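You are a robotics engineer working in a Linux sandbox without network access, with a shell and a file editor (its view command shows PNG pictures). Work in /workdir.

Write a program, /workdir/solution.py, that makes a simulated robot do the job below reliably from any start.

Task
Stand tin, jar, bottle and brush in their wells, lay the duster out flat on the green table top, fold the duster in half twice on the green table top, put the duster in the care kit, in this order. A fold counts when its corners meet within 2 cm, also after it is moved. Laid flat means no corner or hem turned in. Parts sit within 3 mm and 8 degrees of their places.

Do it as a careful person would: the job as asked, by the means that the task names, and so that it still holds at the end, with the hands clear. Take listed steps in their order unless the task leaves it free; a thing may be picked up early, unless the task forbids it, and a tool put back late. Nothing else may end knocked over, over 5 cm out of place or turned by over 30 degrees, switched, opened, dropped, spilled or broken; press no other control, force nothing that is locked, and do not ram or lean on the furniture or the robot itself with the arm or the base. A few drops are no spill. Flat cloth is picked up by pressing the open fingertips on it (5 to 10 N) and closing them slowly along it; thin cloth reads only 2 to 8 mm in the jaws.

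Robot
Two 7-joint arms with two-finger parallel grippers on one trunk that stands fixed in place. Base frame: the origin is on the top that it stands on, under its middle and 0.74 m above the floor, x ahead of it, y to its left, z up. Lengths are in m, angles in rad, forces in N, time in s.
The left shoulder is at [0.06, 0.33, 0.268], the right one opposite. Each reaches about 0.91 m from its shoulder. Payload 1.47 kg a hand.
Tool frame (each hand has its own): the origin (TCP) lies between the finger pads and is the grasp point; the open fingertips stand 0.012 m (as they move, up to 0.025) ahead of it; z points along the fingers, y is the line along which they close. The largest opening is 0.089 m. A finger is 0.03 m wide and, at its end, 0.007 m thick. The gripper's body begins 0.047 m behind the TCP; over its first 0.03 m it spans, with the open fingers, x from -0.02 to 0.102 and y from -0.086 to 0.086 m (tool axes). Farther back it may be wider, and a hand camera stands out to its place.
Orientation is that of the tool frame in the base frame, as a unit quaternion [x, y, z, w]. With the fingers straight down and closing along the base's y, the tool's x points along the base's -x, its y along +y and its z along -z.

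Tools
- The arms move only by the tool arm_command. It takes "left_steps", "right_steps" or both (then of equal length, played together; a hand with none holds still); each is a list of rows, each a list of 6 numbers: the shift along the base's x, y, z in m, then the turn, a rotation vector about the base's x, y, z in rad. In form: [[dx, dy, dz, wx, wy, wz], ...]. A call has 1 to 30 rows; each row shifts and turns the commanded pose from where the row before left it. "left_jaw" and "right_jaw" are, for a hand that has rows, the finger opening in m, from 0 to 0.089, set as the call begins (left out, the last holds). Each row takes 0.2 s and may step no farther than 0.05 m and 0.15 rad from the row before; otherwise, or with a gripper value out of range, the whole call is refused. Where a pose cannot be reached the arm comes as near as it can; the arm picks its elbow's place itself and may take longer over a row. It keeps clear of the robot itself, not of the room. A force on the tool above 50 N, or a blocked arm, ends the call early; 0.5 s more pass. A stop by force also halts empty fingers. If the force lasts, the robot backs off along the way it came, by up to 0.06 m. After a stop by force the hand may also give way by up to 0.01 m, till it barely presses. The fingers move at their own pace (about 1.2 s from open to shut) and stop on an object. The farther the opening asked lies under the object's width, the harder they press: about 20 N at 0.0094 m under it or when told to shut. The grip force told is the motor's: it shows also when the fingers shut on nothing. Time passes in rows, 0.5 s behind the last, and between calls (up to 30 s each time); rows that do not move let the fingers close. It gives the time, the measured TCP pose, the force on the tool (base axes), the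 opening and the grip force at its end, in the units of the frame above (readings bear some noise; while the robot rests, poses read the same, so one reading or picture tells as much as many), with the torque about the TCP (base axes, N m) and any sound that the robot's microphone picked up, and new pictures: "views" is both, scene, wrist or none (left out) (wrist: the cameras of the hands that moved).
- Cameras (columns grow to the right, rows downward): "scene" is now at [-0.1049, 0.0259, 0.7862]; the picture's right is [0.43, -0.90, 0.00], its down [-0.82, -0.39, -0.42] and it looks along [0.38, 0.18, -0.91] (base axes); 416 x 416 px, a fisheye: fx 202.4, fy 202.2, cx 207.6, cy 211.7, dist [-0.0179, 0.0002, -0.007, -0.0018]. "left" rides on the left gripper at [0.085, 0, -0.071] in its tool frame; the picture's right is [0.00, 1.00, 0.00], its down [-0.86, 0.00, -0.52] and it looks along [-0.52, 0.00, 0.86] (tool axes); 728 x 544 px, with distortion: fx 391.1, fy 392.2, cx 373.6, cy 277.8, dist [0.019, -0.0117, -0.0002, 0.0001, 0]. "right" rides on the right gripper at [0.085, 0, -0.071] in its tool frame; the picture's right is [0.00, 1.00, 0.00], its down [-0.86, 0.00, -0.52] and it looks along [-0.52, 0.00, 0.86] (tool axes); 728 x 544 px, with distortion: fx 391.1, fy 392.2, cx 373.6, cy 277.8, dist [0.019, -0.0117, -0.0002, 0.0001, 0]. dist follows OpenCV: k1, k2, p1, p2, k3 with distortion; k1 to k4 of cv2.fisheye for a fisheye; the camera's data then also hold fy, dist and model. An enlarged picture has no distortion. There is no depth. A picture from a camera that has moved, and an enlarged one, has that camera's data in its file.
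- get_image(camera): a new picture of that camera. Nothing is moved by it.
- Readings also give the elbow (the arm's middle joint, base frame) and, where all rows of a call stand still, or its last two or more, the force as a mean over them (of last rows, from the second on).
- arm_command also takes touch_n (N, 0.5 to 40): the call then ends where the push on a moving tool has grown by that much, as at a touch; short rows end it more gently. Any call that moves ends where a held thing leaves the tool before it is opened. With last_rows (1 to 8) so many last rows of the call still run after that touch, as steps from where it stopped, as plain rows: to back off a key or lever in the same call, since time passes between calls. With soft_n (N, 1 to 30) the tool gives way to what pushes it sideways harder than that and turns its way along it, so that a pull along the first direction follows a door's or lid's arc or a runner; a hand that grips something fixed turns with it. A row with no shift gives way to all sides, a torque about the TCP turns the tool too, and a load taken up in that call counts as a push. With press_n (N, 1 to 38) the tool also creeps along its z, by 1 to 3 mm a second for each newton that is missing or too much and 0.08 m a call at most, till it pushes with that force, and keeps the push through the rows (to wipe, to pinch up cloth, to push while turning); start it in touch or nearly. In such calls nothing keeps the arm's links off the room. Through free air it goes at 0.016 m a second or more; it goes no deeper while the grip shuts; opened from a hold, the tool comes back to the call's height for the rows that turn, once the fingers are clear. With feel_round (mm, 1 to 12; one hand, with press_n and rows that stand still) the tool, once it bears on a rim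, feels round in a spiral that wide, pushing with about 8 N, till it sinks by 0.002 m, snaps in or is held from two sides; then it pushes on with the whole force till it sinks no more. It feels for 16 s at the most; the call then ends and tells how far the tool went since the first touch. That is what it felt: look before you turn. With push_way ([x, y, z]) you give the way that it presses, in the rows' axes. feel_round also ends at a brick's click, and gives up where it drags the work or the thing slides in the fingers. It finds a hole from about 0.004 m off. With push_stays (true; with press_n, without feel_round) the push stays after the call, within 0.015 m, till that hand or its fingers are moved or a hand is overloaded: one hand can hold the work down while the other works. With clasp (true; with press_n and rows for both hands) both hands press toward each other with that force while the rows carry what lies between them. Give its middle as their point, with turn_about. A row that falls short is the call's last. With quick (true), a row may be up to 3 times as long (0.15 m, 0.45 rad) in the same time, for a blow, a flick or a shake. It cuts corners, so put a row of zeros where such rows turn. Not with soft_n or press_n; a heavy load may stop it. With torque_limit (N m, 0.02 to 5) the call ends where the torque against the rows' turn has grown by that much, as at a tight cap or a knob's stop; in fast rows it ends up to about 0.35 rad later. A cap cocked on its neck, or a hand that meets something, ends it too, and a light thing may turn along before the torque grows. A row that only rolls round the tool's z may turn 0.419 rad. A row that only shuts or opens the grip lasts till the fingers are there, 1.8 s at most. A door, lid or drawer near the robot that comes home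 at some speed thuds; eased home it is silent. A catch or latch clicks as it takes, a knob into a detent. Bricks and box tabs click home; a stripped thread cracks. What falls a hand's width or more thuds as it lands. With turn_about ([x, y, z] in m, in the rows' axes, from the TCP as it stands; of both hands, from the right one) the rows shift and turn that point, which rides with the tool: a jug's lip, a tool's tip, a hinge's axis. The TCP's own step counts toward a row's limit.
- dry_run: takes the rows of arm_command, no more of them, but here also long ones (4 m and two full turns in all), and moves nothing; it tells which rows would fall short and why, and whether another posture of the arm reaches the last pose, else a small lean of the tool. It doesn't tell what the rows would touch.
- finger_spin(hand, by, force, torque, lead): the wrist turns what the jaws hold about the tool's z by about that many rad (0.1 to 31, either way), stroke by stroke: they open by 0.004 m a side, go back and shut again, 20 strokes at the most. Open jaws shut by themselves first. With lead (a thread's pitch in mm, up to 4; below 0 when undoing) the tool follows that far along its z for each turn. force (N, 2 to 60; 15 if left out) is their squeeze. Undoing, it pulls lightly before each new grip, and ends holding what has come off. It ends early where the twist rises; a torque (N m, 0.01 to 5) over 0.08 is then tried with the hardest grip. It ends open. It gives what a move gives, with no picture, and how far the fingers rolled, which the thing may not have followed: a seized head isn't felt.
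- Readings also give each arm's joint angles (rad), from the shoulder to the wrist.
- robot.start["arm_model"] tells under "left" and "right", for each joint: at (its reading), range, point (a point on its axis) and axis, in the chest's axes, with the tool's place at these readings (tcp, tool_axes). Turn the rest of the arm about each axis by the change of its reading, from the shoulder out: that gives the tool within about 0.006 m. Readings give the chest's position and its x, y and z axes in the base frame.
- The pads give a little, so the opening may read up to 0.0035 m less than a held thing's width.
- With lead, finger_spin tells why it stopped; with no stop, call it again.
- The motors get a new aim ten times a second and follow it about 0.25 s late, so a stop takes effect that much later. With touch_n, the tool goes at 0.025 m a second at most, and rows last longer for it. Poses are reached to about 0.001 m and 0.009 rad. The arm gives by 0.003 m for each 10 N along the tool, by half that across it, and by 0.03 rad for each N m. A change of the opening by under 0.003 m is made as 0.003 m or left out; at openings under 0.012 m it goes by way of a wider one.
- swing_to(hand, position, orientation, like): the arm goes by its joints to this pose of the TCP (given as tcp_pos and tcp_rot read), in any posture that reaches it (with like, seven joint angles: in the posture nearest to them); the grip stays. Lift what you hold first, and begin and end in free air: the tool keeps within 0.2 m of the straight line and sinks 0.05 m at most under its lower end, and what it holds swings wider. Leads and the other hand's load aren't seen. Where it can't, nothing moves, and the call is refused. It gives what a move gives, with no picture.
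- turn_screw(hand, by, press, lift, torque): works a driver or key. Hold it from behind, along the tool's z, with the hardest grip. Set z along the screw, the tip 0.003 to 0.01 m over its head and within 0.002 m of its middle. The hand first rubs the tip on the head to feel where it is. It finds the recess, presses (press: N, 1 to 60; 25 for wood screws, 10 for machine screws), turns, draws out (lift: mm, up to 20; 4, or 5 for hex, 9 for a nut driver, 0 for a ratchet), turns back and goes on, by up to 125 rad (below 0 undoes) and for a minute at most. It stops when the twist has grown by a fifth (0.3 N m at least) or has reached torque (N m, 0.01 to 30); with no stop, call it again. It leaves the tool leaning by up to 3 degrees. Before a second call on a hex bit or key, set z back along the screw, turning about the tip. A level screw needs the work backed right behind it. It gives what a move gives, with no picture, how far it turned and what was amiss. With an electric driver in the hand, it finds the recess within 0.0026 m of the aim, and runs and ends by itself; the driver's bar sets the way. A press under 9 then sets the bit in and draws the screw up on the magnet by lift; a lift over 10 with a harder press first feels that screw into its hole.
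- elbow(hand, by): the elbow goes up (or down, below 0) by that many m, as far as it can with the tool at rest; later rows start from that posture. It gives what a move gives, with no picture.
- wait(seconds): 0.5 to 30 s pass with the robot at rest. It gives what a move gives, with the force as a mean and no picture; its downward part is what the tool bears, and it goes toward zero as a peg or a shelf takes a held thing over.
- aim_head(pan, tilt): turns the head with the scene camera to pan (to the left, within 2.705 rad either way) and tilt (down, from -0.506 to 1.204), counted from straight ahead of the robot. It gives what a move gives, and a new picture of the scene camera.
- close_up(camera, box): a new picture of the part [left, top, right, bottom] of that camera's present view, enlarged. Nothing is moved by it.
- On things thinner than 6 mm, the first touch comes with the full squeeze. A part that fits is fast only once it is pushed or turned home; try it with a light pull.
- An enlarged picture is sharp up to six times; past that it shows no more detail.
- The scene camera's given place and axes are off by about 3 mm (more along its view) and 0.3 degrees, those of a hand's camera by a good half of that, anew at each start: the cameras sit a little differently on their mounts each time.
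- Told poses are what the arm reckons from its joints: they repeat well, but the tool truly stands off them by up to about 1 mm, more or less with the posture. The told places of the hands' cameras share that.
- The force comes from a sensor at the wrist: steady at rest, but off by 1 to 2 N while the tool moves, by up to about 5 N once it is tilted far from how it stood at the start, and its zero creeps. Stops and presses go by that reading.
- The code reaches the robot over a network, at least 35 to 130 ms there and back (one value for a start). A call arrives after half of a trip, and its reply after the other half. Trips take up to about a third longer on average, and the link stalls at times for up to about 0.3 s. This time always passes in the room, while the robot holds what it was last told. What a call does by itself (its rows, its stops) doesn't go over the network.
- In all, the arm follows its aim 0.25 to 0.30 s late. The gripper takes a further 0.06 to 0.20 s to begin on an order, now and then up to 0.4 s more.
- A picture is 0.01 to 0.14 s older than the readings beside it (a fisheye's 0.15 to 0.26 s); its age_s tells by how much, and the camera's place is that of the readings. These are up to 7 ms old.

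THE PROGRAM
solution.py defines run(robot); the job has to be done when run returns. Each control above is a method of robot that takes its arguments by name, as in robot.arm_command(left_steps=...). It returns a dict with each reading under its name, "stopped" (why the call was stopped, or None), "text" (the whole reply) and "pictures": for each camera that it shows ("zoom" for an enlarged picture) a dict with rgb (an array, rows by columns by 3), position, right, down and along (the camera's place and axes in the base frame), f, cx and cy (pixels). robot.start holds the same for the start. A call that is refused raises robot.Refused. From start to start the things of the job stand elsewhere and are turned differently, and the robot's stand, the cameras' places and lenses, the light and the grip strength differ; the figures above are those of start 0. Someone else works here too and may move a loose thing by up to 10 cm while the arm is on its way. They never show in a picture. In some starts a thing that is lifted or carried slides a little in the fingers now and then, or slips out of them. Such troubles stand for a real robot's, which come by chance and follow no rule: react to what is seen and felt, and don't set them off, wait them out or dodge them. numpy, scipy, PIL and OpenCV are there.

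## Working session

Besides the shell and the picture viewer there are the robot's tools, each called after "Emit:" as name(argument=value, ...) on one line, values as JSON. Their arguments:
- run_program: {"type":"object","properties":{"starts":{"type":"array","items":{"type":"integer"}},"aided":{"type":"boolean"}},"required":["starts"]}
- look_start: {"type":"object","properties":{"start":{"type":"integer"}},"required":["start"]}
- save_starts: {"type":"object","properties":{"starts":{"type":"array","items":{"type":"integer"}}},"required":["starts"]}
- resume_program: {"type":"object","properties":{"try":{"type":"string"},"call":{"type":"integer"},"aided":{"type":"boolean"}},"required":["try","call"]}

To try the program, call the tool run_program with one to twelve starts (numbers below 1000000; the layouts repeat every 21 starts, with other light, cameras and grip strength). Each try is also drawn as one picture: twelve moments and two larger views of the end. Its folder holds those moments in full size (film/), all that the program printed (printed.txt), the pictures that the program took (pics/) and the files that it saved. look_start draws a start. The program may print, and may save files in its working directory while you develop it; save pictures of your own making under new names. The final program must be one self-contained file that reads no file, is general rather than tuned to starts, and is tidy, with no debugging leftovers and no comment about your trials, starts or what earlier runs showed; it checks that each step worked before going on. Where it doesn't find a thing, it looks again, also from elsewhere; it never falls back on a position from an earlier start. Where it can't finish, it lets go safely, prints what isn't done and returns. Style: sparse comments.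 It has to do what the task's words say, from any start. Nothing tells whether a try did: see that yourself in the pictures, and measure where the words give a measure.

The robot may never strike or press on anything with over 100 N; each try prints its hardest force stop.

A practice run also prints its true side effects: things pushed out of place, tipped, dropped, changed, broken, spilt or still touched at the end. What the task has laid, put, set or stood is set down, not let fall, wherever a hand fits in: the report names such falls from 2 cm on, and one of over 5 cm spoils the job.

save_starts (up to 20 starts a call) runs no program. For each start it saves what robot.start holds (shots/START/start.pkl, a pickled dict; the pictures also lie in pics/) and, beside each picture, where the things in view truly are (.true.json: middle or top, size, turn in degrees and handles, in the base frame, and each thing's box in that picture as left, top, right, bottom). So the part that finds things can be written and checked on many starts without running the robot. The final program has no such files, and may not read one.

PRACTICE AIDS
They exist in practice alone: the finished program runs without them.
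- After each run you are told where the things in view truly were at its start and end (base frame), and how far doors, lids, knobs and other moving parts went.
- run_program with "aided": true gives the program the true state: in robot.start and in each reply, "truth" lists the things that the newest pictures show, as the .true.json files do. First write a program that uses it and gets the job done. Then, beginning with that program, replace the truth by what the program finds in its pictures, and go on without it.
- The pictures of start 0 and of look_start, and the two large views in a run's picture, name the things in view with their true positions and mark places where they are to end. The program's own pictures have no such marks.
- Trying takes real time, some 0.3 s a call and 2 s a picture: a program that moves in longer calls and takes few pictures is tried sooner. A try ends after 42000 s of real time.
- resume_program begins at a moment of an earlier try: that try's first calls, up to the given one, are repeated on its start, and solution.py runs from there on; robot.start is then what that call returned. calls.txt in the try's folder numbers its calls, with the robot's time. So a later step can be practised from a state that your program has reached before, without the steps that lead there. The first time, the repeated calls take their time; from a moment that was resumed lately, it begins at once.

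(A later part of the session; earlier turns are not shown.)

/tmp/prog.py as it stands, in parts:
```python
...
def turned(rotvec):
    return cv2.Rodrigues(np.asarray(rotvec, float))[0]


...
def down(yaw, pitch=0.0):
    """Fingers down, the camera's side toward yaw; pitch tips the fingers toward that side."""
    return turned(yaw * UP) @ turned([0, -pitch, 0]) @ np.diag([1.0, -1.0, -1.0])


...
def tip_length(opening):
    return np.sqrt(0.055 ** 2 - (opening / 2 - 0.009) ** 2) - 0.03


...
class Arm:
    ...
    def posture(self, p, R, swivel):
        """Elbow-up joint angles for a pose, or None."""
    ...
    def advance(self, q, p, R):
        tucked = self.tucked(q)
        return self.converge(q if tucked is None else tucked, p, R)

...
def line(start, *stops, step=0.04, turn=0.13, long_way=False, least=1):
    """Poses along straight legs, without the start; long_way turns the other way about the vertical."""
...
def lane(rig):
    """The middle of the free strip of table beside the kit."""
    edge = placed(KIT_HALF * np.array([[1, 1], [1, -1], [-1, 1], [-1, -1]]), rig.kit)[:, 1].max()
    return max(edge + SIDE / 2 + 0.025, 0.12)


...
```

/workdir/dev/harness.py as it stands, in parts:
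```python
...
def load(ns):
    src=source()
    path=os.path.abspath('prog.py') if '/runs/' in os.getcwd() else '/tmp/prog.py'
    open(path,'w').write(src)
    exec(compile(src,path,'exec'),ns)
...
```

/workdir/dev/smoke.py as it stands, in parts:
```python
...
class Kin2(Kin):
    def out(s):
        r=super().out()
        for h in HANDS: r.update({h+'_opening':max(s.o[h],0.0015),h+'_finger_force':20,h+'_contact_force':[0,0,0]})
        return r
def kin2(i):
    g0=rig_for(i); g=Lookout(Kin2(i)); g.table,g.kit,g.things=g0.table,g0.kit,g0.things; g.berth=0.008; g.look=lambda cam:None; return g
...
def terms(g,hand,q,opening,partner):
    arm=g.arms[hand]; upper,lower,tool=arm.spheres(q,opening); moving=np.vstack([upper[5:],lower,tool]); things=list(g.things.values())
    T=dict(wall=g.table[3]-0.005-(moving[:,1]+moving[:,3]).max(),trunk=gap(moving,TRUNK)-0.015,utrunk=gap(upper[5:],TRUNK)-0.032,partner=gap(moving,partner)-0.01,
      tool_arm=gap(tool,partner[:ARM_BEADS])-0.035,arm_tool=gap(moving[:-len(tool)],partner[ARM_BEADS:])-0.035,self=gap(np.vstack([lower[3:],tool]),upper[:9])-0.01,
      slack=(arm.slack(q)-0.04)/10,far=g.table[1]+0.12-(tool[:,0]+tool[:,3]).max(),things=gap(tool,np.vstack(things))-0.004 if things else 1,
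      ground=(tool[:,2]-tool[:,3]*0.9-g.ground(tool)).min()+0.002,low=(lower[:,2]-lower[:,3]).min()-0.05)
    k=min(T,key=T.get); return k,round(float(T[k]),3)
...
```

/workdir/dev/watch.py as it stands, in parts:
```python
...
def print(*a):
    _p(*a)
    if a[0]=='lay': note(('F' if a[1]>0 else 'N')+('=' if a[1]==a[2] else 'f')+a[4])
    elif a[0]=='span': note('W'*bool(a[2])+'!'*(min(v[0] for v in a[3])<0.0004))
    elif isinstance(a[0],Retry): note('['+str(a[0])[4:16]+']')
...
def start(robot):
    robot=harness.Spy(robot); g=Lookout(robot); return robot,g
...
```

```bash
cd /workdir && cat src/50_lookout.py src/40_view.py
```

```text
# ---------------------------------------------------------------- finding things

PARKED = {"left": ([0.36, 0.24, 0.33], down(0.0, 0.35)), "right": ([0.33, -0.385, 0.33], down(0.0, 0.35))}
OUTLOOKS = [("right", [0.33, -0.2, 0.42], down(0.0, 0.05)), ("right", [0.33, -0.2, 0.36], down(0.0, 0.6)),
            ("right", [0.27, -0.06, 0.33], down(0.6, 0.1)), ("right", [0.3, -0.36, 0.3], down(-0.2, -0.1)),
            ("left", [0.36, 0.2, 0.38], down(0.0, 0.1)), ("right", [0.45, -0.2, 0.3], down(1.2, 0.3)),
            ("right", [0.4, -0.25, 0.3], down(-1.2, 0.3))]


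class Lookout(Rig):
    def __init__(self, robot):
        super().__init__(robot)
        self.poses, self.filled, self.mounts = {}, set(), {}
        self.cloth, self.green = np.zeros((0, 2)), False
        self.chance = np.random.default_rng(0)

    def view(self, reply, camera):
        view = View(reply["pictures"][camera], self.mounts.get(camera, np.zeros(6)))
        return view.behind(np.vstack([self.body(hand) for hand in HANDS] + [TRUNK]))

    def look(self, camera):
        return self.view(self.call("get_image", camera=camera), camera)

    def extend_table(self, view):
        grid = plan_grid([0.3, 0.0], 0.8, 0.005)
        self.green = self.green | ndimage.binary_opening(view.sample("table", at(grid, 0.0))[0] > 0.7, iterations=3)
        labels = ndimage.label(ndimage.binary_dilation(self.green, iterations=10))[0] * self.green
        points = grid[self.green & (labels == np.bincount(labels[self.green], minlength=1).argmax())]
        if len(points) > 4000:
            self.table = np.percentile(points, [0.3, 99.7], axis=0).T.ravel()

    def find_table(self):
        self.extend_table(self.view(self.state, "scene"))
        for pan in (0.0, 0.7, -0.7):
            if self.table is None:
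                self.extend_table(self.view(self.call("aim_head", pan=pan, tilt=1.15), "scene"))
        if self.table is None:
            raise GiveUp("the green table top is not in sight")

    def table_grid(self, cell):
        x0, x1, y0, y1 = self.table
        return plan_grid([(x0 + x1) / 2, (y0 + y1) / 2], [(x1 - x0) / 2 + 0.02, (y1 - y0) / 2 + 0.02], cell)

    def park(self, hand):
        return self.arrived(hand, *PARKED[hand], 0.02) or self.travel(hand, *PARKED[hand])

    def outlook(self, hand, p, R):
        parked = self.park(other(hand))
        if not self.travel(hand, p, R) or not parked:
            self.park(other(hand))
            self.travel(hand, p, R)
        return self.look(hand)

    def fit_kit(self, view):
        """The kit's pose as this view has it, or None; the known pose follows."""
        view = view.behind([s for spheres in self.things.values() for s in spheres])

        def guesses():
            if self.kit is not None:
                yield self.kit
            for _, place in match(view, KIT_PATCHES, 0.19, np.arange(90) * np.pi / 45, self.table_grid(0.004)):
                yield place

        best = None, None, 0.0, 0
        for guess in guesses():
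            fit = fit_edges(view, lambda eye: kit_edges(eye, self.filled), *upright(guess, guess[2]),
                            [0.01, 0.01, 0.005, 0.005, 0.005, 0.1], (16, 16, 8, 4, 3))
            if fit[2] > best[2] and (fit[2] > 0.6 and fit[3] > 45 or fit[2] > 0.5 and fit[3] > 120):
                best = fit
            if best[2] > 0.8:
                break
        p, R = best[:2]
        if p is None:
            return None
        self.kit = np.r_[p[:2], angle_of(R[:, 0])]
        for item in (item for item in ITEMS if item.name in self.filled):
            self.note(item, upright(placed(item.well, self.kit), self.kit[2], WELL_FLOOR))
        return p, R

    def calibrate(self, hand, spot):
        """Find how the hand's camera sits on its mount, from views of the kit with the wrist turned."""
        corners, sightings = at(INSERT / 2 + 0.1 * heading(np.arange(4) * np.pi / 2).T, INSERT_TOP), []
        for turn in (0.0, 1.4, -1.4):
            if self.travel(hand, at(spot, 0.19), down(self.arms[hand].bearing(spot) + turn)):
                view = self.look(hand)
                kit = self.fit_kit(view)
                if kit:
                    sightings.append((view, (corners @ kit[1].T + kit[0] - view.eye) @ view.axes))

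        def misses(x):
            seen = [view.eye + (x[:3] + c @ turned(x[3:6]).T) @ view.axes.T for view, c in sightings]
            return np.r_[(np.array(seen) - placed(corners, x[6:])).ravel() / 0.0004, x[:6] / 0.003]

        if sightings:
            fit = least_squares(misses, np.r_[np.zeros(6), self.kit])
            print('mount', (fit.x[:6] * 1000).round(1), len(sightings), np.abs(fit.fun[:-6]).max())
            if np.abs(fit.fun[:-6]).max() < 4:
                self.mounts[hand], self.kit = fit.x[:6], fit.x[6:]

    def note(self, item, pose):
        self.poses[item.name], self.things[item.name] = pose, item.spheres(*pose)

    def forget(self, item):
        self.poses.pop(item.name, None)
        self.things.pop(item.name, None)

    def find(self, view, item, grid):
        """Where the item stands upright in this view, on the table or in the kit; None if it is not seen."""
        best, pose = 0.0, None
        known = self.poses.get(item.name)
        places = match(view, item.patches, 0.06, item.yaws, grid, count=4)
        for score, place in places + ([(0.5, np.r_[known[0][:2], angle_of(known[1][:, 0])])] if known else []):
            if score < 0.2 or place[0] < 0.0:
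                continue
            base = 0.0
            if self.kit is not None and box(KIT_HALF)(local(place[:2], self.kit)):
                base = WELL_FLOOR if box(INSERT_HALF, INSERT)(local(place[:2], self.kit)) else TRAY_FLOOR
            ray = at(place, item.height) - view.eye
            guess = upright(place[:2] + ray[:2] * base / ray[2], place[2], base)
            p, R, share, count = fit_edges(view, item.edges, *guess, [0.005, 0.005, 0.003, 0.005, 0.005, 0.1], (10, 5, 3))
            if share > 0.6 and count >= 24 and share + 0.3 * score > best:
                best, pose = share + 0.3 * score, upright(p, angle_of(R[:, 0]), base)
        return pose

    def survey(self, wanted):
        """Look over the table till the kit and the wanted items are found."""
        missing = {item.name for item in wanted} | {"kit"}
        for number, outlook in enumerate(OUTLOOKS):
            view = self.outlook(*outlook)
            self.extend_table(view)
            if "kit" in missing and self.fit_kit(view):
                missing.remove("kit")
            for item in ITEMS:
                if item.name not in self.filled and (number == 0 or item.name in missing):
                    pose = self.find(view, item, self.table_grid(0.002))
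                    if pose:
                        self.note(item, pose)
                        missing.discard(item.name)
            if number == 0:
                grid = self.table_grid(0.01)
                self.cloth = grid[ndimage.binary_opening(view.sample("orange", at(grid, 0.015))[0] > 0.5, iterations=2)]
            if not missing:
                break
        return missing


# ---------------------------------------------------------------- pictures

TABLE_GREEN = np.float32([112, 140, 117])
# Bands of log(red / green), log(blue / green) and brightness, once the table has been given its true colour.
COLOURS = {
    "table": ((-0.40, -0.11), (-0.36, -0.03), (45, 230)),
    "cream": ((0.00, 0.18), (-0.42, -0.11), (50, 330)),
    "well": ((0.00, 0.40), (-0.70, -0.10), (15, 200)),
    "leather": ((0.18, 1.00), (-0.50, 0.00), (10, 150)),
    "label": ((-0.07, 0.09), (-0.17, 0.02), (150, 330)),
    "white": ((-0.11, 0.09), (-0.20, 0.08), (90, 330)),
    "black": ((-0.15, 0.15), (-0.20, 0.20), (-20, 145)),
    "yellow": ((-0.04, 0.24), (-1.60, -0.36), (105, 330)),
    "amber": ((0.35, 1.50), (-2.00, -0.40), (15, 125)),
    "band": ((-1.60, -0.30), (-0.70, -0.10), (15, 150)),
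    "wood": ((0.095, 0.30), (-0.50, -0.18), (100, 330)),
    "tan": ((-0.04, 0.30), (-0.50, -0.07), (70, 330)),
    "orange": ((0.24, 1.20), (-2.50, -0.52), (30, 330)),
    "warm": ((0.08, 1.20), (-2.50, 0.00), (30, 330)),
}


def within(value, band, soft):
    return np.clip(np.minimum(value - band[0], band[1] - value) / soft + 0.5, 0, 1)


class View:
    def __init__(self, picture, mount=np.zeros(6)):
        axes = Rotation.from_matrix(np.array([picture[k] for k in ("right", "down", "along")]).T).as_matrix()
        self.eye, self.axes = picture["position"] + axes @ mount[:3], axes @ turned(mount[3:])
        self.focal = np.array([picture["f"], picture.get("fy", picture["f"])])
        self.centre = np.array([picture["cx"], picture["cy"]])
        self.dist, self.fisheye = picture.get("dist", np.zeros(5)), picture.get("model") == "fisheye"
        rgb = picture["rgb"].astype(np.float32) + 1
        green = (rgb[..., 1] > 1.1 * rgb[..., 0]) & (rgb[..., 1] > 1.04 * rgb[..., 2]) & (rgb[..., 1] > 70) \
            & (rgb[..., 1] < 1.5 * rgb[..., 0])
        self.gain = TABLE_GREEN / np.median(rgb[green], 0) if green.mean() > 0.01 else np.ones(3, np.float32)
        self.rgb = rgb * self.gain
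        self.grey, self.red = self.rgb.mean(2), 3 * (self.rgb[..., 0] - self.rgb[..., 1])
        r, g, b = cv2.split(cv2.GaussianBlur(self.rgb, (0, 0), 0.7))
        self.tones = np.log(r / g), np.log(b / g), (r + g + b) / 3
        self.maps, self.clear = {"any": np.ones_like(self.grey)}, np.ones_like(self.grey)

    def behind(self, spheres):
        """The same view, with what these spheres hide left out."""
        view, turns = copy.copy(self), np.linspace(0, 2 * np.pi, 12, endpoint=False)[:, None]
        view.clear = self.clear.copy()
        for sphere in spheres:
            way = sphere[:3] - self.eye
            if norm(way) > 1.2 * sphere[3] and way @ self.axes[:, 2] > 0.3 * norm(way):
                a = unit(np.cross(way, self.axes[:, 0] + 0.01))
                rim = sphere[:3] + 1.1 * sphere[3] * (np.cos(turns) * a + np.sin(turns) * np.cross(unit(way), a))
                cv2.fillConvexPoly(view.clear, self.project(rim).clip(-3000, 3000).round().astype(np.int32), 0.0)
        return view

    def colour(self, name):
        if name not in self.maps:
            if name.startswith("not "):
                self.maps[name] = 1 - self.colour(name[4:])
            else:
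                bands = zip(self.tones, COLOURS[name], (0.05, 0.07, 30))
                self.maps[name] = np.prod([within(*band) for band in bands], 0)
        return self.maps[name]

    def project(self, points):
        c, k = (np.asarray(points, float) - self.eye) @ self.axes, self.dist
        if self.fisheye:
            r = np.hypot(c[..., :1], c[..., 1:2]) + 1e-12
            t = np.minimum(np.arctan2(r, c[..., 2:]), 1.6)
            n = c[..., :2] / r * t * np.polyval([k[3], k[2], k[1], k[0], 1], t * t)
        else:
            n = c[..., :2] / np.maximum(c[..., 2:], 1e-4)
            r2 = np.minimum((n * n).sum(-1, keepdims=True), 2.5)
            tangential = np.array([k[3], k[2]])
            n = n * (np.polyval([k[4], k[1], k[0], 1], r2) + 2 * (n @ tangential)[..., None]) + r2 * tangential
        return n * self.focal + self.centre

    def pixels(self, image, uv, outside=0.0):
        shape = uv.shape[:-1]
        flat = np.clip(uv.reshape(-1, 2), -9, 9999).astype(np.float32)
        padded = np.resize(flat, (len(flat) // 512 + 1, 512, 2))
        values = cv2.remap(image, padded, None, cv2.INTER_LINEAR, borderValue=outside)
        return values.reshape((-1,) + image.shape[2:])[:len(flat)].reshape(shape + image.shape[2:])

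    def sample(self, name, points):
        """How far the points have this colour, and how far they are in sight."""
        uv = self.project(points)
        seen = self.pixels(self.clear, uv)
        return self.pixels(self.colour(name), uv) * seen, seen


class Edge:
    """A line on a thing, with the way to its brighter (or redder) side and the colours on either side."""

    def __init__(self, points, toward, bright, dark, shown=True, red=False):
        keep = np.broadcast_to(shown, len(points))
        self.points, self.along = points[keep], unit(np.gradient(points, axis=0))[keep]
        self.toward = np.broadcast_to(toward, points.shape)[keep]
        self.bright, self.dark, self.red = bright, dark, red

    def seek(self, view, p, R, reach):
        """Model points in sight, their normals in the picture, where the edge lies and whether it was found."""
        world = self.points @ R.T + p
        uv = view.project(world)
        along = unit(view.project(world + 1e-4 * self.along @ R.T) - uv)
        normal = perp(along)
        normal *= np.sign(((view.project(world + 1e-4 * self.toward @ R.T) - uv) * normal).sum(1))[:, None]
        offsets = np.arange(-reach - 4, reach + 4.1, 0.5)
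        across = uv[:, None] + offsets[:, None] * normal[:, None]
        clear = view.pixels(view.clear, across)[:, np.abs(offsets) <= 4].min(1) > 0.99
        profile = sum(view.pixels(view.red if self.red else view.grey, across + k * along[:, None]) for k in (-1.5, 0, 1.5)) / 3
        stroke = self.dark == "stroke"
        slope = ndimage.gaussian_filter1d(profile, 2.0, axis=1, order=1 + stroke, mode="nearest") * (1 + 3 * stroke)
        probe = int(np.clip(0.004 * view.focal[0] / norm(world[0] - view.eye), 4, 6))
        score = np.sqrt(np.maximum(slope, 0)) * np.roll(view.pixels(view.colour(self.bright), across), -probe, 1)
        score *= np.roll(view.pixels(view.colour(self.bright if stroke else self.dark), across), probe, 1)
        score *= (slope >= np.roll(slope, 1, 1)) & (slope >= np.roll(slope, -1, 1)) & (np.abs(offsets) <= reach)
        best = (score * (1 - 0.4 * np.abs(offsets) / reach)).argmax(1).clip(1, len(offsets) - 2)
        rows = np.arange(len(uv))
        a, b, c = (slope[rows, best + k] for k in (-1, 0, 1))
        offset = offsets[best] + 0.25 * np.clip((a - c) / (a - 2 * b + c - 1e-9), -1, 1)
        found = (score[rows, best] > 0.6) & (b > 0.8)
        return [v[clear] for v in (self.points, normal, uv + offset[:, None] * normal, found)]


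def fit_edges(view, model, p, R, spread, reaches=(14, 6, 3), axes=np.eye(3)):
    """Refine a pose by a model's edges. Gives the pose, the share of edge points in sight that agree, their count."""
    def pose(x):
        return p + axes @ x[:3], turned(axes @ x[3:]) @ R

    def misses(x):
        q, S = pose(x)
        return ((view.project(points[found] @ S.T + q) - targets[found]) * normals[found]).sum(1)

    x, spread = np.zeros(6), np.asarray(spread, float)
    for reach in reaches:
        q, S = pose(x)
        parts = [edge.seek(view, q, S, reach) for edge in model((view.eye - q) @ S) if len(edge.points)]
        points, normals, targets, found = (np.concatenate(part) for part in zip(*parts))
        if found.sum() < 8:
            return p, R, 0.0, 0
        for _ in range(6):
            miss = misses(x)
            J = np.array([(misses(x + 1e-6 * e) - miss) / 1e-6 for e in np.eye(6)]).T
            weight = 1 / (miss ** 2 + (reach / 5) ** 2)
            x = x - np.linalg.solve(J.T * weight @ J + np.diag(spread ** -2), J.T * weight @ miss + x / spread ** 2)
    agree = int((np.abs(misses(x)) < 1.5).sum())
    return *pose(x), agree / len(found), agree


def plan_grid(centre, half, cell):
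    steps = [np.arange(-round(h / cell), round(h / cell) + 1) * cell for h in np.broadcast_to(half, 2)]
    return np.stack(np.meshgrid(*steps, indexing="ij"), -1) + centre


def match(view, patches, size, yaws, grid, base=0.0, count=3):
    """The best places (score, x, y, yaw) for a pattern of patches, each given as (height, colour, outline test)."""
    cell = grid[1, 0, 0] - grid[0, 0, 0]
    offsets, score = plan_grid(0.0, size, cell), np.ones((len(yaws),) + grid.shape[:2], np.float32)
    for z, colour, covers in patches:
        hits, seen = view.sample(colour, at(grid, base + z))
        for k, yaw in enumerate(yaws):
            kernel = covers(local(offsets, np.array([0, 0, yaw]))).astype(np.float32)
            hit, shown = (cv2.filter2D(m, -1, kernel / kernel.sum(), borderType=cv2.BORDER_CONSTANT) for m in (hits, seen))
            score[k] *= np.maximum(hit, 0) / np.maximum(shown, 0.6)
    best, places = score.max(0), []
    for _ in range(count):
        i = np.unravel_index(best.argmax(), best.shape)
        places.append((float(best[i]), np.r_[grid[i], yaws[score[:, i[0], i[1]].argmax()]]))
        best[np.linalg.norm(grid - grid[i], axis=-1) < 0.025] = 0
    return places
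```

```bash
cd /workdir && cat dev/fake.py && cat src/45_models.py | head -140 && python -c "
import pickle,numpy as np
f=pickle.load(open('shots/0/start.pkl','rb'))
for h in ('left','right'): print(np.array(f['arm_model'][h]['range']).round(2).tolist())
"
```

```text
import sys; sys.path.insert(0,'/workdir/dev')
from fit1 import *
import json
class Fake:
    Refused=ValueError
    def __init__(s,i=0): s.start=pickle.load(open(f'/workdir/shots/{i}/start.pkl','rb'))
def things(i):
    T=json.load(open(f'/workdir/shots/{i}/pics/000_scene.true.json')); return T if isinstance(T,list) else T.get('things',T)
def rig_for(i,cls=None):
    g=(cls or Lookout)(Fake(i)); g.find_table()
    k=[t for t in things(i) if t['name']=='care kit' and 'centre' in t][0]
    g.kit=np.r_[k['centre'][:2],np.radians(k['yaw'])]
    for it in ITEMS: g.filled.add(it.name); g.note(it,upright(placed(it.well,g.kit),g.kit[2],WELL_FLOOR))
    return g
class Kin(Fake):
    """Plays the moves on the kinematic model."""
    def __init__(s,i):
        super().__init__(i); c=np.array(s.start['chest position']); s.A={h:Arm(s.start['arm_model'][h],c) for h in HANDS}
        s.q={h:np.array(s.start[h+'_joint angles']) for h in HANDS}; s.o={h:0.089 for h in HANDS}; s.log=[]; s.start.update(s.out())
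    def out(s):
        r=dict(text='',stopped=None,clock=1.0)
        for h in HANDS:
            p,R=s.A[h].fk(s.q[h])[:2]; r.update({h+'_tcp_pos':p,h+'_tcp_rot':Rotation.from_matrix(R).as_quat(),h+'_joint angles':s.q[h],h+'_opening':s.o[h]})
        return r
    def arm_command(s,**k):
        for h in HANDS:
            p,R=s.A[h].fk(s.q[h])[:2]; s.o[h]=k.get(h+'_jaw',s.o[h])
            for r in k.get(h+'_steps',[]):
                p=p+r[:3]; R=turned(r[3:])@R; q=s.A[h].converge(s.q[h],p,R); s.q[h]=s.q[h] if q is None else q
        s.log.append('m'); return s.out()
    def swing_to(s,hand,like,**k): s.q[hand]=np.array(like); s.log.append('S'); return s.out()
    def elbow(s,hand,by):
        a=s.A[hand]; q=s.q[hand]; p,R,P,_=a.fk(q); w=a.swivel(q)
        c=[a.converge(q,p,R,w+d,20) for d in np.linspace(-0.4,0.4,17) if (w+d)*w>=0]
        s.q[hand]=min((v for v in c if v is not None),key=lambda v:abs(a.fk(v)[2][3,2]-P[3,2]-by)); s.log.append('e'); return s.out()
def kin_for(i):
    g0=rig_for(i); g=Lookout(Kin(i)); g.table,g.kit,g.things=g0.table,g0.kit,g0.things; g.berth=0.008; g.look=lambda cam:None; return g
# ---------------------------------------------------------------- the things, each in its own frame

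def ring(radius, z, count=60):
    out = at(heading(np.linspace(0, 2 * np.pi, count, endpoint=False)).T, 0.0)
    return radius * out + z * UP, out


def rounded_box(half, corner, z, spacing=0.002):
    centres = (np.array(half) - corner) * np.array([[1, 1], [-1, 1], [-1, -1], [1, -1]])
    points, normals = [], []
    for k, (centre, following) in enumerate(zip(centres, np.roll(centres, -1, 0))):
        out = heading((k + np.linspace(0, 1, 7)) * np.pi / 2).T
        run = np.linspace(centre, following, int(norm(centre - following) / spacing) + 2)[1:-1]
        points += [centre + corner * out, run + corner * out[-1]]
        normals += [out, np.tile(out[-1], (len(run), 1))]
    return at(np.vstack(points), z), at(np.vstack(normals), 0.0)


def facing(points, normals, eye, least=0.2):
    return (unit(at(eye - points, 0.0)) * normals).sum(1) > least


def annulus(inner, outer):
    return lambda p: np.abs(np.linalg.norm(p, axis=-1) - (inner + outer) / 2) <= (outer - inner) / 2


def box(half, centre=0.0):
    return lambda p: (np.abs(p - centre) <= half).all(-1)


def frame(half, width):
    return lambda p: box(np.add(half, width))(p) & ~box(half)(p)


def tin_edges(eye):
    return [Edge(*ring(0.0205, 0.02835), "label", "stroke")]


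def jar_edges(eye):
    disc, out = ring(0.01715, 0.0423)
    edges = [Edge(disc, -out, "yellow", "not yellow")]
    if norm(eye[:2]) > 0.35 * eye[2]:
        for radius, z, way in ((0.02035, 0.0299, -UP), (0.0205, 0.0018, UP)):
            points = ring(radius, z)[0]
            edges.append(Edge(points, way, "amber", "not amber", facing(points, out, eye, 0.5), red=True))
    return edges


def bottle_edges(eye):
    neck, out = ring(0.00937, 0.0679, 40)
    edges = [Edge(neck, -UP, "white", "black", facing(neck, out, eye))]
    if norm(eye[:2]) < 0.25 * eye[2]:
        shoulder, out = ring(0.017, 0.057)
        return edges + [Edge(shoulder, -out, "white", "not white")]
    for z, way in ((0.016, -UP), (0.0498, UP)):
        points, out = ring(0.01724, z)
        edges.append(Edge(points, way, "white", "band", facing(points, out, eye, 0.4)))
    for side in (-1, 1):
        out = at(heading(angle_of(eye) + side * np.arccos(0.00937 / max(norm(eye[:2]), 0.01))), 0.0)
        edges.append(Edge(0.00937 * out + np.linspace(0.07, 0.08, 6)[:, None] * UP, out, "not black", "black"))
    return edges


def brush_edges(eye):
    top, out = rounded_box((0.03755, 0.017), 0.0084, 0.0358)
    low = at(top, 0.0182)
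    return [Edge(top, -out, "tan", "any", ~facing(top, out, eye, -0.05), red=True),
            Edge(low, UP - out, "tan", "not wood", facing(low, out, eye, 0.05))]


class Item:
    def __init__(self, name, width, length, height, well, tip, edges, patches, bars):
        self.name, self.width, self.length, self.height = name, width, length, height
        self.well, self.tip, self.edges, self.patches = np.array(well), tip, edges, patches
        self.round, self.beads = width == length, beads(*bars)
        self.yaws = np.zeros(1) if self.round else np.arange(0, np.pi, np.pi / 18)

    def spheres(self, p, R):
        return np.c_[self.beads[:, :3] @ R.T + p, self.beads[:, 3]]


def hoop(radius, z, bead):
    return [(p, p, bead, 1) for p in ring(radius - bead, z, 10)[0]]


ITEMS = [
    Item("tin", 0.052, 0.052, 0.028, (-0.0865, -0.062), 0.017, tin_edges,
         [(0.028, "label", annulus(0, 0.022)), (0.028, "not label", annulus(0.029, 0.035))],
         hoop(0.026, 0.009, 0.009) + hoop(0.026, 0.02, 0.009) + [((0, 0, 0.014), (0, 0, 0.014), 0.014, 1)]),
    Item("jar", 0.041, 0.041, 0.042, (-0.0765, 0.064), 0.023, jar_edges,
         [(0.042, "yellow", annulus(0, 0.016)), (0.042, "not yellow", annulus(0.02, 0.026))],
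         hoop(0.0205, 0.009, 0.009) + hoop(0.0205, 0.034, 0.009) + [((0, 0, 0.021), (0, 0, 0.021), 0.0205, 1)]),
    Item("bottle", 0.034, 0.034, 0.084, (-0.1225, 0.066), 0.033, bottle_edges,
         [(0.083, "black", annulus(0, 0.007)), (0.061, "white", annulus(0.011, 0.0155)),
          (0.058, "not white", annulus(0.021, 0.027))],
         [((0, 0, 0.015), (0, 0, 0.051), 0.0175, 4), ((0, 0, 0.068), (0, 0, 0.076), 0.0105, 2)]),
    Item("brush", 0.034, 0.075, 0.036, (-0.0985, 0.001), 0.021, brush_edges,
         [(0.036, "wood", box((0.034, 0.014))), (0.03, "not wood", frame((0.042, 0.022), 0.008))],
         [((-0.029, y, z), (0.029, y, z), 0.0095, 6) for y in (-0.008, 0.008) for z in (0.009, 0.027)]),
]


def in_well(p, spare=0.0):
    return np.any([annulus(0, item.width / 2 + spare)(p - item.well) if item.round else
                   box((item.length / 2 + spare, item.width / 2 + spare), item.well)(p) for item in ITEMS], 0)


KIT_PATCHES = [(TRAY_FLOOR, "cream", box(TRAY_HALF - 0.012, TRAY)),
               (0.028, "leather", frame(KIT_HALF - 0.008, 0.009)),
               (0.028, "leather", box((0.004, 0.09), (-0.048, 0))),
               (INSERT_TOP, "cream", lambda p: box(INSERT_HALF - 0.004, INSERT)(p) & ~in_well(p, 0.002))]


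def kit_edges(eye, filled=()):
    rim, out = rounded_box(KIT_HALF, 0.015, KIT_TOP - 0.0001, 0.004)
    foot, straight = at(rim - 0.0005 * out, 0.0), np.abs(out).max(1) > 0.999
    edges = [Edge(rim, -out, "leather", "table", straight & ~facing(rim, out, eye, -0.03), red=True),
             Edge(foot, UP, "leather", "table", straight & facing(foot, out, eye, 0.03), red=True)]
    for item in (item for item in ITEMS if item.name not in filled):
        if item.round:
            (points, out), shown = ring(item.width / 2 + WELL_PLAY, INSERT_TOP, 48), True
        else:
            points, out = rounded_box(np.array([item.length, item.width]) / 2 + WELL_PLAY, 1e-4, INSERT_TOP, 0.003)
            shown = np.abs(out).max(1) > 0.999
        edges.append(Edge(points + at(item.well, 0.0), out, "cream", "well", shown))
    for centre, half, floor in ((INSERT, INSERT_HALF, INSERT_TOP), (TRAY, TRAY_HALF, TRAY_FLOOR)):
        corners = centre + half * np.array([[-1, -1], [1, -1], [1, 1], [-1, 1]])
        for start, end in zip(corners, np.roll(corners, -1, 0)):
            inward = perp(unit(end - start))
            points = np.linspace(start, end, int(norm(end - start) / 0.004))[2:-2]
            edges.append(Edge(at(points, floor if (eye[:2] - start) @ inward > 0 else KIT_TOP), at(inward, 0.0),
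                              "cream", "leather"))
    return edges


[[-3.05, 3.05], [-2.02, 2.06], [-3.05, 3.05], [-0.05, 3.16], [-3.05, 3.05], [-1.66, 3.11], [-3.05, 3.05]]
[[-3.05, 3.05], [-2.02, 2.06], [-3.05, 3.05], [-0.05, 3.16], [-3.05, 3.05], [-1.66, 3.11], [-3.05, 3.05]]
```

```bash
cd /workdir && cat > dev/k1.py <<'EOF'
exec(open('/workdir/dev/smoke.py').read().split("if __name__")[0])
_g=Rig.ground
def ground(self,s):
    return np.where(s[:,0]-s[:,3]>self.table[1]-0.012,-0.3,_g(self,s))
Rig.ground=ground
def side(hand,tilt,roll,cam=1):
    s=SIGN[hand]; R=turned([-s*tilt,0,0])@down(0.0 if cam>0 else np.pi)
    return R@turned([0,0,roll*np.sign(R[2,1])*cam])
def path(g,hand,yc,th,mid,end,over=0.04):
    s=SIGN[hand]; X=g.table[1]-0.012; x=X+over-0.015; y=yc+s*0.0725
    P=[]
    R=side(hand,th,0)
    low=lambda pt,w:(pt-R@np.array([0,-np.sign(R[2,1])*w/2,tip_length(w)]),R)
    P+=[low(np.array([x,y+s*0.02,0.1]),0.089),low(np.array([x,y+s*0.01,-0.04]),0.089),low(np.array([x,y-s*0.02,-0.04]),0.089),low(np.array([x,y-s*0.02,0]),0.089)]
    Q=[]
    L=0.289-0.03
    for t in np.linspace(0,1,13):
        tilt=np.interp(t,[0,0.5,1],[th,mid,end]); R=side(hand,tilt,np.pi*t)
        pt=np.array([x-L/2*(1-np.cos(np.pi*t)),y-s*0.02,0.004+0.012*t+0.105*np.sin(np.pi*t)])
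        Q.append((pt-tip_length(0)*R[:,2],R))
    return P,Q
def one(g,hand,P,Q):
    arm=g.arms[hand]; out=[]
    for sw in (0.8,1.0,0.55,0.3,0.0,-0.3) if hand=='left' else (0.0,-0.35,0.35,-0.7,0.7):
        q=arm.posture(*P[0],sw)
        if q is None: out.append((-1,'noik',sw)); continue
        worst=(1,); q0=q; qs=[]
        A=P+Q
        for k in range(1,len(A)):
            for pose in line(A[k-1],A[k]):
                q=arm.advance(q,*pose)
                if q is None: worst=(-1,'unreach',k); break
                n,v=terms(g,hand,q,0.089 if k<len(P) else 0.005,NOBODY); worst=min(worst,(v,n,k))
            if q is None: break
            qs.append(q)
        out.append(worst+(sw,q0,qs))
    return max(out,key=lambda o:o[0])
if __name__=='__main__':
  for i in (4,1,5,19,7):
    g=kin2(i); print('layout',i,g.table.round(3),g.kit.round(2),lane(g))
    for yc in (0.06,0.1,0.14,0.18):
      for th,mid,end in ((0.78,0.78,0.6),(0.78,1.1,0.78),(0.6,0.9,0.6)):
        r=[one(g,h,*path(g,h,yc,th,mid,end)) for h in HANDS]
        print(yc,th,mid,end,[x[:4] for x in r])
EOF
python dev/k1.py
```

```text
layout 4 [-0.095  0.59  -0.445  0.47 ] [ 0.46 -0.24  1.55] 0.12
0.06 0.78 0.78 0.6 [(-0.098, 'slack', 16, 0.0), (-0.004, 'ground', 1, -0.35)]
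0.06 0.78 1.1 0.78 [(-0.112, 'slack', 16, 1.0), (-0.004, 'ground', 1, -0.35)]
0.06 0.6 0.9 0.6 [(-0.098, 'slack', 16, 1.0), (0.0, 'far', 1, -0.35)]
0.1 0.78 0.78 0.6 [(-0.101, 'slack', 16, 0.0), (-0.004, 'ground', 1, -0.35)]
0.1 0.78 1.1 0.78 [(-0.122, 'slack', 16, 1.0), (-0.004, 'ground', 1, -0.35)]
0.1 0.6 0.9 0.6 [(-0.101, 'slack', 16, 0.0), (0.0, 'far', 1, -0.35)]
0.14 0.78 0.78 0.6 [(-0.105, 'slack', 16, 0.0), (0.0, 'far', 1, -0.35)]
0.14 0.78 1.1 0.78 [(-0.125, 'slack', 16, 0.0), (0.0, 'far', 1, -0.35)]
0.14 0.6 0.9 0.6 [(-0.105, 'slack', 16, 0.0), (0.0, 'far', 1, -0.35)]
0.18 0.78 0.78 0.6 [(-0.108, 'slack', 16, 0.0), (0.0, 'far', 1, -0.35)]
0.18 0.78 1.1 0.78 [(-0.127, 'slack', 16, 0.0), (0.0, 'far', 1, -0.35)]
0.18 0.6 0.9 0.6 [(-0.109, 'slack', 16, 0.0), (0.0, 'far', 1, -0.35)]
layout 1 [-0.145  0.545 -0.395  0.53 ] [ 0.4  -0.2   1.62] 0.13212927158685275
0.06 0.78 0.78 0.6 [(-0.083, 'wall', 14, -0.3), (-0.001, 'ground', 16, -0.7)]
0.06 0.78 1.1 0.78 [(-0.115, 'slack', 16, 0.8), (-0.007, 'ground', 16, -0.7)]
0.06 0.6 0.9 0.6 [(-0.095, 'slack', 16, 0.55), (-0.001, 'ground', 16, -0.35)]
0.1 0.78 0.78 0.6 [(-0.094, 'wall', 15, -0.3), (0.0, 'far', 1, -0.35)]
0.1 0.78 1.1 0.78 [(-0.125, 'slack', 16, 1.0), (0.0, 'far', 1, -0.35)]
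0.1 0.6 0.9 0.6 [(-0.104, 'slack', 16, 0.0), (0.0, 'far', 1, -0.35)]
0.14 0.78 0.78 0.6 [(-0.095, 'wall', 16, -0.3), (0.0, 'far', 1, -0.35)]
0.14 0.78 1.1 0.78 [(-0.127, 'wall', 16, -0.3), (0.0, 'far', 1, -0.35)]
0.14 0.6 0.9 0.6 [(-0.107, 'slack', 16, 0.0), (0.0, 'far', 1, -0.35)]
0.18 0.78 0.78 0.6 [(-0.086, 'wall', 16, -0.3), (0.0, 'far', 1, -0.35)]
0.18 0.78 1.1 0.78 [(-0.132, 'slack', 16, 0.0), (0.0, 'far', 1, -0.35)]
0.18 0.6 0.9 0.6 [(-0.111, 'slack', 16, 0.0), (0.0, 'far', 1, -0.35)]
layout 5 [-0.095  0.595 -0.094  0.525] [ 0.45 -0.15  1.68] 0.17982649229696232
0.06 0.78 0.78 0.6 [(-0.049, 'slack', 16, -0.3), (-0.016, 'ground', 16, -0.35)]
0.06 0.78 1.1 0.78 [(-0.112, 'slack', 16, 1.0), (-0.017, 'ground', 16, -0.35)]
0.06 0.6 0.9 0.6 [(-0.097, 'slack', 16, 0.0), (-0.016, 'ground', 16, -0.35)]
0.1 0.78 0.78 0.6 [(-0.101, 'slack', 16, 0.0), (-0.001, 'ground', 16, -0.35)]
0.1 0.78 1.1 0.78 [(-0.121, 'slack', 16, 1.0), (-0.007, 'ground', 16, -0.35)]
0.1 0.6 0.9 0.6 [(-0.101, 'slack', 16, 0.0), (-0.001, 'ground', 16, -0.35)]
0.14 0.78 0.78 0.6 [(-0.104, 'slack', 16, 0.0), (0.0, 'far', 1, -0.35)]
0.14 0.78 1.1 0.78 [(-0.123, 'wall', 16, -0.3), (0.0, 'far', 1, -0.35)]
0.14 0.6 0.9 0.6 [(-0.105, 'slack', 16, 0.0), (0.0, 'far', 1, -0.35)]
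0.18 0.78 0.78 0.6 [(-0.108, 'slack', 16, 0.0), (0.0, 'far', 1, -0.35)]
0.18 0.78 1.1 0.78 [(-0.123, 'wall', 10, -0.3), (0.0, 'far', 1, -0.35)]
0.18 0.6 0.9 0.6 [(-0.108, 'slack', 16, 0.0), (0.0, 'far', 1, -0.35)]
layout 19 [-0.14   0.55  -0.395  0.535] [ 0.36 -0.11  1.55] 0.2167569189679526
0.06 0.78 0.78 0.6 [(-0.074, 'wall', 14, -0.3), (0.0, 'far', 1, -0.35)]
0.06 0.78 1.1 0.78 [(-0.115, 'slack', 16, 1.0), (0.0, 'far', 1, -0.7)]
0.06 0.6 0.9 0.6 [(-0.095, 'slack', 16, 0.55), (0.0, 'far', 1, -0.35)]
0.1 0.78 0.78 0.6 [(-0.085, 'wall', 15, -0.3), (-0.016, 'ground', 16, -0.35)]
0.1 0.78 1.1 0.78 [(-0.125, 'slack', 16, 1.0), (-0.017, 'ground', 16, -0.35)]
0.1 0.6 0.9 0.6 [(-0.104, 'slack', 16, 0.0), (-0.016, 'ground', 16, -0.35)]
0.14 0.78 0.78 0.6 [(-0.087, 'wall', 16, -0.3), (-0.001, 'ground', 16, -0.35)]
0.14 0.78 1.1 0.78 [(-0.121, 'wall', 16, -0.3), (-0.007, 'ground', 16, -0.35)]
0.14 0.6 0.9 0.6 [(-0.107, 'slack', 16, 0.0), (-0.001, 'ground', 16, -0.35)]
0.18 0.78 0.78 0.6 [(-0.08, 'wall', 16, -0.3), (0.0, 'far', 1, -0.35)]
0.18 0.78 1.1 0.78 [(-0.125, 'wall', 10, -0.3), (0.0, 'far', 1, -0.35)]
0.18 0.6 0.9 0.6 [(-0.111, 'slack', 16, 0.0), (0.0, 'far', 1, -0.35)]
layout 7 [-0.095  0.595 -0.13   0.48 ] [ 0.46 -0.22 -1.73] 0.12107878737486202
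0.06 0.78 0.78 0.6 [(-0.089, 'wall', 16, -0.3), (-0.004, 'ground', 1, -0.35)]
0.06 0.78 1.1 0.78 [(-0.112, 'slack', 16, 1.0), (-0.004, 'ground', 1, -0.35)]
0.06 0.6 0.9 0.6 [(-0.097, 'slack', 16, 0.0), (0.0, 'far', 1, -0.35)]
0.1 0.78 0.78 0.6 [(-0.101, 'slack', 16, 0.0), (-0.004, 'ground', 1, -0.35)]
0.1 0.78 1.1 0.78 [(-0.121, 'slack', 16, 1.0), (-0.004, 'ground', 1, -0.35)]
0.1 0.6 0.9 0.6 [(-0.101, 'slack', 16, 0.0), (0.0, 'far', 1, -0.35)]
0.14 0.78 0.78 0.6 [(-0.104, 'slack', 16, 0.0), (0.0, 'far', 1, -0.35)]
0.14 0.78 1.1 0.78 [(-0.124, 'slack', 16, 0.0), (0.0, 'far', 1, -0.35)]
0.14 0.6 0.9 0.6 [(-0.105, 'slack', 16, 0.0), (0.0, 'far', 1, -0.35)]
0.18 0.78 0.78 0.6 [(-0.108, 'slack', 16, 0.0), (0.0, 'far', 1, -0.35)]
0.18 0.78 1.1 0.78 [(-0.126, 'slack', 16, 0.0), (0.0, 'far', 1, -0.35)]
0.18 0.6 0.9 0.6 [(-0.108, 'slack', 16, 0.0), (0.0, 'far', 1, -0.35)]
```

```bash
cd /workdir && cat > dev/k2.py <<'EOF'
exec(open('/workdir/dev/k1.py').read().rsplit("if __name__",1)[0])
g=kin2(4)
for h in HANDS:
    P,Q=path(g,h,0.12,0.7,0.8,0.6); r=one(g,h,P,Q); print(h,r[:4]); print(np.array(r[5])[[0,3,6,9,12,15]].round(2))
    print([g.arms[h].fk(q)[2][3].round(2) for q in np.array(r[5])[[0,9,15]]])
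EOF
python dev/k2.py
```

```text
left (-0.103, 'slack', 16, 0.0)
[[ 0.01  0.7   0.06  1.84  0.98  0.83 -0.71]
 [ 0.    0.64  0.04  1.86  0.95  0.87 -0.68]
 [-0.11  0.4   0.14  2.03  0.92  0.94 -1.42]
 [-0.19  0.09  0.19  2.36  1.    0.99 -2.28]
 [-0.15 -0.15  0.22  2.69  1.05  0.88 -3.1 ]
 [-0.05 -0.03  0.27  2.79  1.24  0.63 -4.04]]
[array([0.29, 0.32, 0.46]), array([0.14, 0.34, 0.56]), array([0.1 , 0.32, 0.56])]
right (0.0, 'far', 1, -0.35)
[[ 0.05  0.97  0.57  1.63  0.5   0.42 -0.09]
 [ 0.02  0.89  0.58  1.67  0.51  0.45 -0.09]
 [-0.23  0.75  0.86  1.89  0.37  0.41 -0.73]
 [-0.58  0.71  1.24  2.26  0.21  0.22 -1.35]
 [-0.61  0.63  1.3   2.52 -0.1   0.04 -1.75]
 [-0.24  0.6   0.91  2.54 -0.43 -0.13 -2.21]]
[array([ 0.32, -0.29,  0.4 ]), array([ 0.26, -0.4 ,  0.48]), array([ 0.26, -0.34,  0.49])]
```

```bash
cd /workdir && python - <<'EOF'
import re
s=open('dev/k1.py').read()
s=s.replace("def side(hand,tilt,roll,cam=1):\n    s=SIGN[hand]; R=turned([-s*tilt,0,0])@down(0.0 if cam>0 else np.pi)\n    return R@turned([0,0,roll*np.sign(R[2,1])*cam])",
"def side(hand,tilt,roll):\n    s=SIGN[hand]; return turned([-s*tilt,0,0])@down(np.pi*(s>0)-s*roll)")
s=s.replace("for yc in (0.06,0.1,0.14,0.18):","for yc in lane(g)+np.array([-0.05,-0.02,0.02]):").replace("print(yc,","print(round(yc,3),").replace("(0.6,0.9,0.6))","(0.78,1.3,0.78))")
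open('dev/k1.py','w').write(s)
EOF
python - <<'EOF'
exec(open('/workdir/dev/k1.py').read().rsplit("if __name__",1)[0])
for h in HANDS:
    for r in (0,np.pi/2,np.pi): print(h,r,side(h,0.78,r)[:,0].round(2),side(h,0.78,r)[:,2].round(2))
EOF
python dev/k1.py
```

```text
left 0 [-1.  0. -0.] [ 0.   -0.7  -0.71]
left 1.5707963267948966 [ 0.    0.71 -0.7 ] [ 0.   -0.7  -0.71]
left 3.141592653589793 [1. 0. 0.] [ 0.   -0.7  -0.71]
right 0 [1. 0. 0.] [ 0.    0.7  -0.71]
right 1.5707963267948966 [0.   0.71 0.7 ] [ 0.    0.7  -0.71]
right 3.141592653589793 [-1.  0.  0.] [ 0.    0.7  -0.71]
layout 4 [-0.095  0.59  -0.445  0.47 ] [ 0.46 -0.24  1.55] 0.12
0.07 0.78 0.78 0.6 [(0.001, 'low', 1, 0.8), (-0.004, 'ground', 1, -0.35)]
0.07 0.78 1.1 0.78 [(0.001, 'low', 1, 0.8), (-0.004, 'ground', 1, -0.35)]
0.07 0.78 1.3 0.78 [(0.001, 'low', 1, 0.8), (-0.004, 'ground', 1, -0.35)]
0.1 0.78 0.78 0.6 [(0.001, 'low', 1, 0.8), (-0.004, 'ground', 1, -0.35)]
0.1 0.78 1.1 0.78 [(0.001, 'low', 1, 0.8), (-0.004, 'ground', 1, -0.35)]
0.1 0.78 1.3 0.78 [(0.001, 'low', 1, 0.8), (-0.004, 'ground', 1, -0.35)]
0.14 0.78 0.78 0.6 [(0.001, 'low', 1, 0.8), (0.0, 'far', 1, -0.35)]
0.14 0.78 1.1 0.78 [(-0.004, 'wall', 10, 0.8), (0.0, 'far', 1, -0.35)]
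0.14 0.78 1.3 0.78 [(-0.023, 'wall', 10, 0.8), (0.0, 'far', 1, -0.35)]
layout 1 [-0.145  0.545 -0.395  0.53 ] [ 0.4  -0.2   1.62] 0.13212927158685275
0.082 0.78 0.78 0.6 [(0.001, 'low', 1, 0.8), (0.0, 'far', 1, -0.35)]
0.082 0.78 1.1 0.78 [(0.001, 'low', 1, 0.8), (0.0, 'far', 1, -0.7)]
0.082 0.78 1.3 0.78 [(0.001, 'low', 1, 0.8), (0.0, 'far', 1, -0.7)]
0.112 0.78 0.78 0.6 [(0.001, 'low', 1, 0.8), (0.0, 'far', 1, -0.35)]
0.112 0.78 1.1 0.78 [(0.001, 'low', 1, 0.8), (0.0, 'far', 1, -0.35)]
0.112 0.78 1.3 0.78 [(0.001, 'low', 1, 0.8), (0.0, 'far', 1, -0.35)]
0.152 0.78 0.78 0.6 [(0.001, 'low', 1, 0.8), (0.0, 'far', 1, -0.35)]
0.152 0.78 1.1 0.78 [(0.001, 'low', 1, 0.8), (0.0, 'far', 1, -0.35)]
0.152 0.78 1.3 0.78 [(0.001, 'low', 1, 0.8), (0.0, 'far', 1, -0.35)]
layout 5 [-0.095  0.595 -0.094  0.525] [ 0.45 -0.15  1.68] 0.17982649229696232
0.13 0.78 0.78 0.6 [(0.001, 'low', 1, 0.8), (0.0, 'far', 1, -0.35)]
0.13 0.78 1.1 0.78 [(0.001, 'low', 1, 0.8), (0.0, 'far', 1, -0.35)]
0.13 0.78 1.3 0.78 [(0.001, 'low', 1, 0.8), (0.0, 'far', 1, -0.35)]
0.16 0.78 0.78 0.6 [(0.001, 'low', 1, 0.8), (0.0, 'far', 1, -0.35)]
0.16 0.78 1.1 0.78 [(0.001, 'low', 1, 0.8), (0.0, 'far', 1, -0.35)]
0.16 0.78 1.3 0.78 [(0.001, 'low', 1, 0.8), (0.0, 'far', 1, -0.35)]
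0.2 0.78 0.78 0.6 [(0.001, 'low', 1, 0.8), (0.0, 'far', 1, -0.35)]
0.2 0.78 1.1 0.78 [(-0.009, 'wall', 10, 0.8), (0.0, 'far', 1, -0.35)]
0.2 0.78 1.3 0.78 [(-0.028, 'wall', 10, 0.8), (0.0, 'far', 1, -0.35)]
layout 19 [-0.14   0.55  -0.395  0.535] [ 0.36 -0.11  1.55] 0.2167569189679526
0.167 0.78 0.78 0.6 [(0.001, 'low', 1, 0.8), (0.0, 'far', 1, -0.35)]
0.167 0.78 1.1 0.78 [(0.001, 'low', 1, 0.8), (-0.003, 'ground', 16, -0.35)]
0.167 0.78 1.3 0.78 [(0.001, 'low', 1, 0.8), (-0.003, 'ground', 16, -0.35)]
0.197 0.78 0.78 0.6 [(0.001, 'low', 1, 0.8), (0.0, 'far', 1, -0.35)]
0.197 0.78 1.1 0.78 [(0.001, 'low', 1, 0.8), (0.0, 'far', 1, -0.35)]
0.197 0.78 1.3 0.78 [(-0.015, 'wall', 10, 0.8), (0.0, 'far', 1, -0.35)]
0.237 0.78 0.78 0.6 [(0.001, 'low', 1, 0.8), (0.0, 'far', 1, -0.35)]
0.237 0.78 1.1 0.78 [(-0.036, 'wall', 10, 0.8), (0.0, 'far', 1, -0.35)]
0.237 0.78 1.3 0.78 [(-0.055, 'wall', 10, 0.8), (0.0, 'far', 1, -0.35)]
layout 7 [-0.095  0.595 -0.13   0.48 ] [ 0.46 -0.22 -1.73] 0.12107878737486202
0.071 0.78 0.78 0.6 [(0.001, 'low', 1, 0.8), (-0.004, 'ground', 1, -0.35)]
0.071 0.78 1.1 0.78 [(0.001, 'low', 1, 0.8), (-0.004, 'ground', 1, -0.35)]
0.071 0.78 1.3 0.78 [(0.001, 'low', 1, 0.8), (-0.004, 'ground', 1, -0.35)]
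0.101 0.78 0.78 0.6 [(0.001, 'low', 1, 0.8), (-0.004, 'ground', 1, -0.35)]
0.101 0.78 1.1 0.78 [(0.001, 'low', 1, 0.8), (-0.004, 'ground', 1, -0.35)]
0.101 0.78 1.3 0.78 [(0.001, 'low', 1, 0.8), (-0.004, 'ground', 1, -0.35)]
0.141 0.78 0.78 0.6 [(0.001, 'low', 1, 0.8), (0.0, 'far', 1, -0.35)]
0.141 0.78 1.1 0.78 [(0.001, 'low', 1, 0.8), (0.0, 'far', 1, -0.35)]
0.141 0.78 1.3 0.78 [(-0.014, 'wall', 10, 0.8), (0.0, 'far', 1, -0.35)]
```

```bash
cd /workdir && ls runs/095_start130 runs/095_start130/film && python -c "
import json
T=json.load(open('shots/4/pics/000_scene.true.json')); T=T if isinstance(T,list) else T.get('things',T)
for t in T: print({k:v for k,v in t.items() if k!='box'})
"
```

```text
runs/095_start130:
calls.txt
film
film.png
log.pkl
pics
printed.txt
prog.py
rec
solution.py
trace.txt

runs/095_start130/film:
00_0s.png
01_56s.png
02_95s.png
03_165s.png
04_236s.png
05_368s.png
06_504s.png
07_736s.png
08_862s.png
09_1068s.png
10_1252s.png
11_1479s.png
{'name': 'care kit', 'centre': [0.46, -0.238, 0.015], 'size': [0.305, 0.204, 0.03], 'yaw': 89.0, 'tilt': 0, 'foot_top_z': [0.0, 0.03]}
{'name': 'horsehair brush', 'centre': [0.238, -0.107, 0.018], 'size': [0.034, 0.075, 0.036], 'yaw': 162.0, 'tilt': 0, 'foot_top_z': [0.0, 0.036]}
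{'name': 'balm tin', 'centre': [0.263, -0.349, 0.014], 'size': [0.052, 0.052, 0.028], 'yaw': -115.0, 'tilt': 0, 'foot_top_z': [0.0, 0.028]}
{'name': 'wax jar', 'centre': [0.166, -0.18, 0.021], 'size': [0.041, 0.041, 0.042], 'yaw': 34.0, 'tilt': 0, 'foot_top_z': [0.0, 0.042]}
{'name': 'lotion bottle', 'centre': [0.327, 0.007, 0.042], 'size': [0.034, 0.034, 0.084], 'yaw': 154.0, 'tilt': 0, 'foot_top_z': [0.0, 0.084]}
{'name': 'duster', 'centre': [0.32, 0.21, 0.016], 'corners': [[0.306, 0.346, 0.012], [0.223, 0.299, 0.001], [0.352, 0.088, 0.012], [0.358, 0.094, 0.001]], 'top_z': 0.05, 'own_corners': [[0.358, 0.094, 0.001], [0.325, 0.194, 0.001], [0.223, 0.299, 0.001], [0.392, 0.233, 0.001]], 'lies_open': 0.25}
{'name': 'green table top', 'top': [0.25, 0.012, 0.0], 'size': [0.68, 0.925], 'yaw': 0.0}
{'name': 'care kit', 'top': [0.461, -0.188, 0.005], 'size': [0.186, 0.186], 'yaw': 89.0}
```

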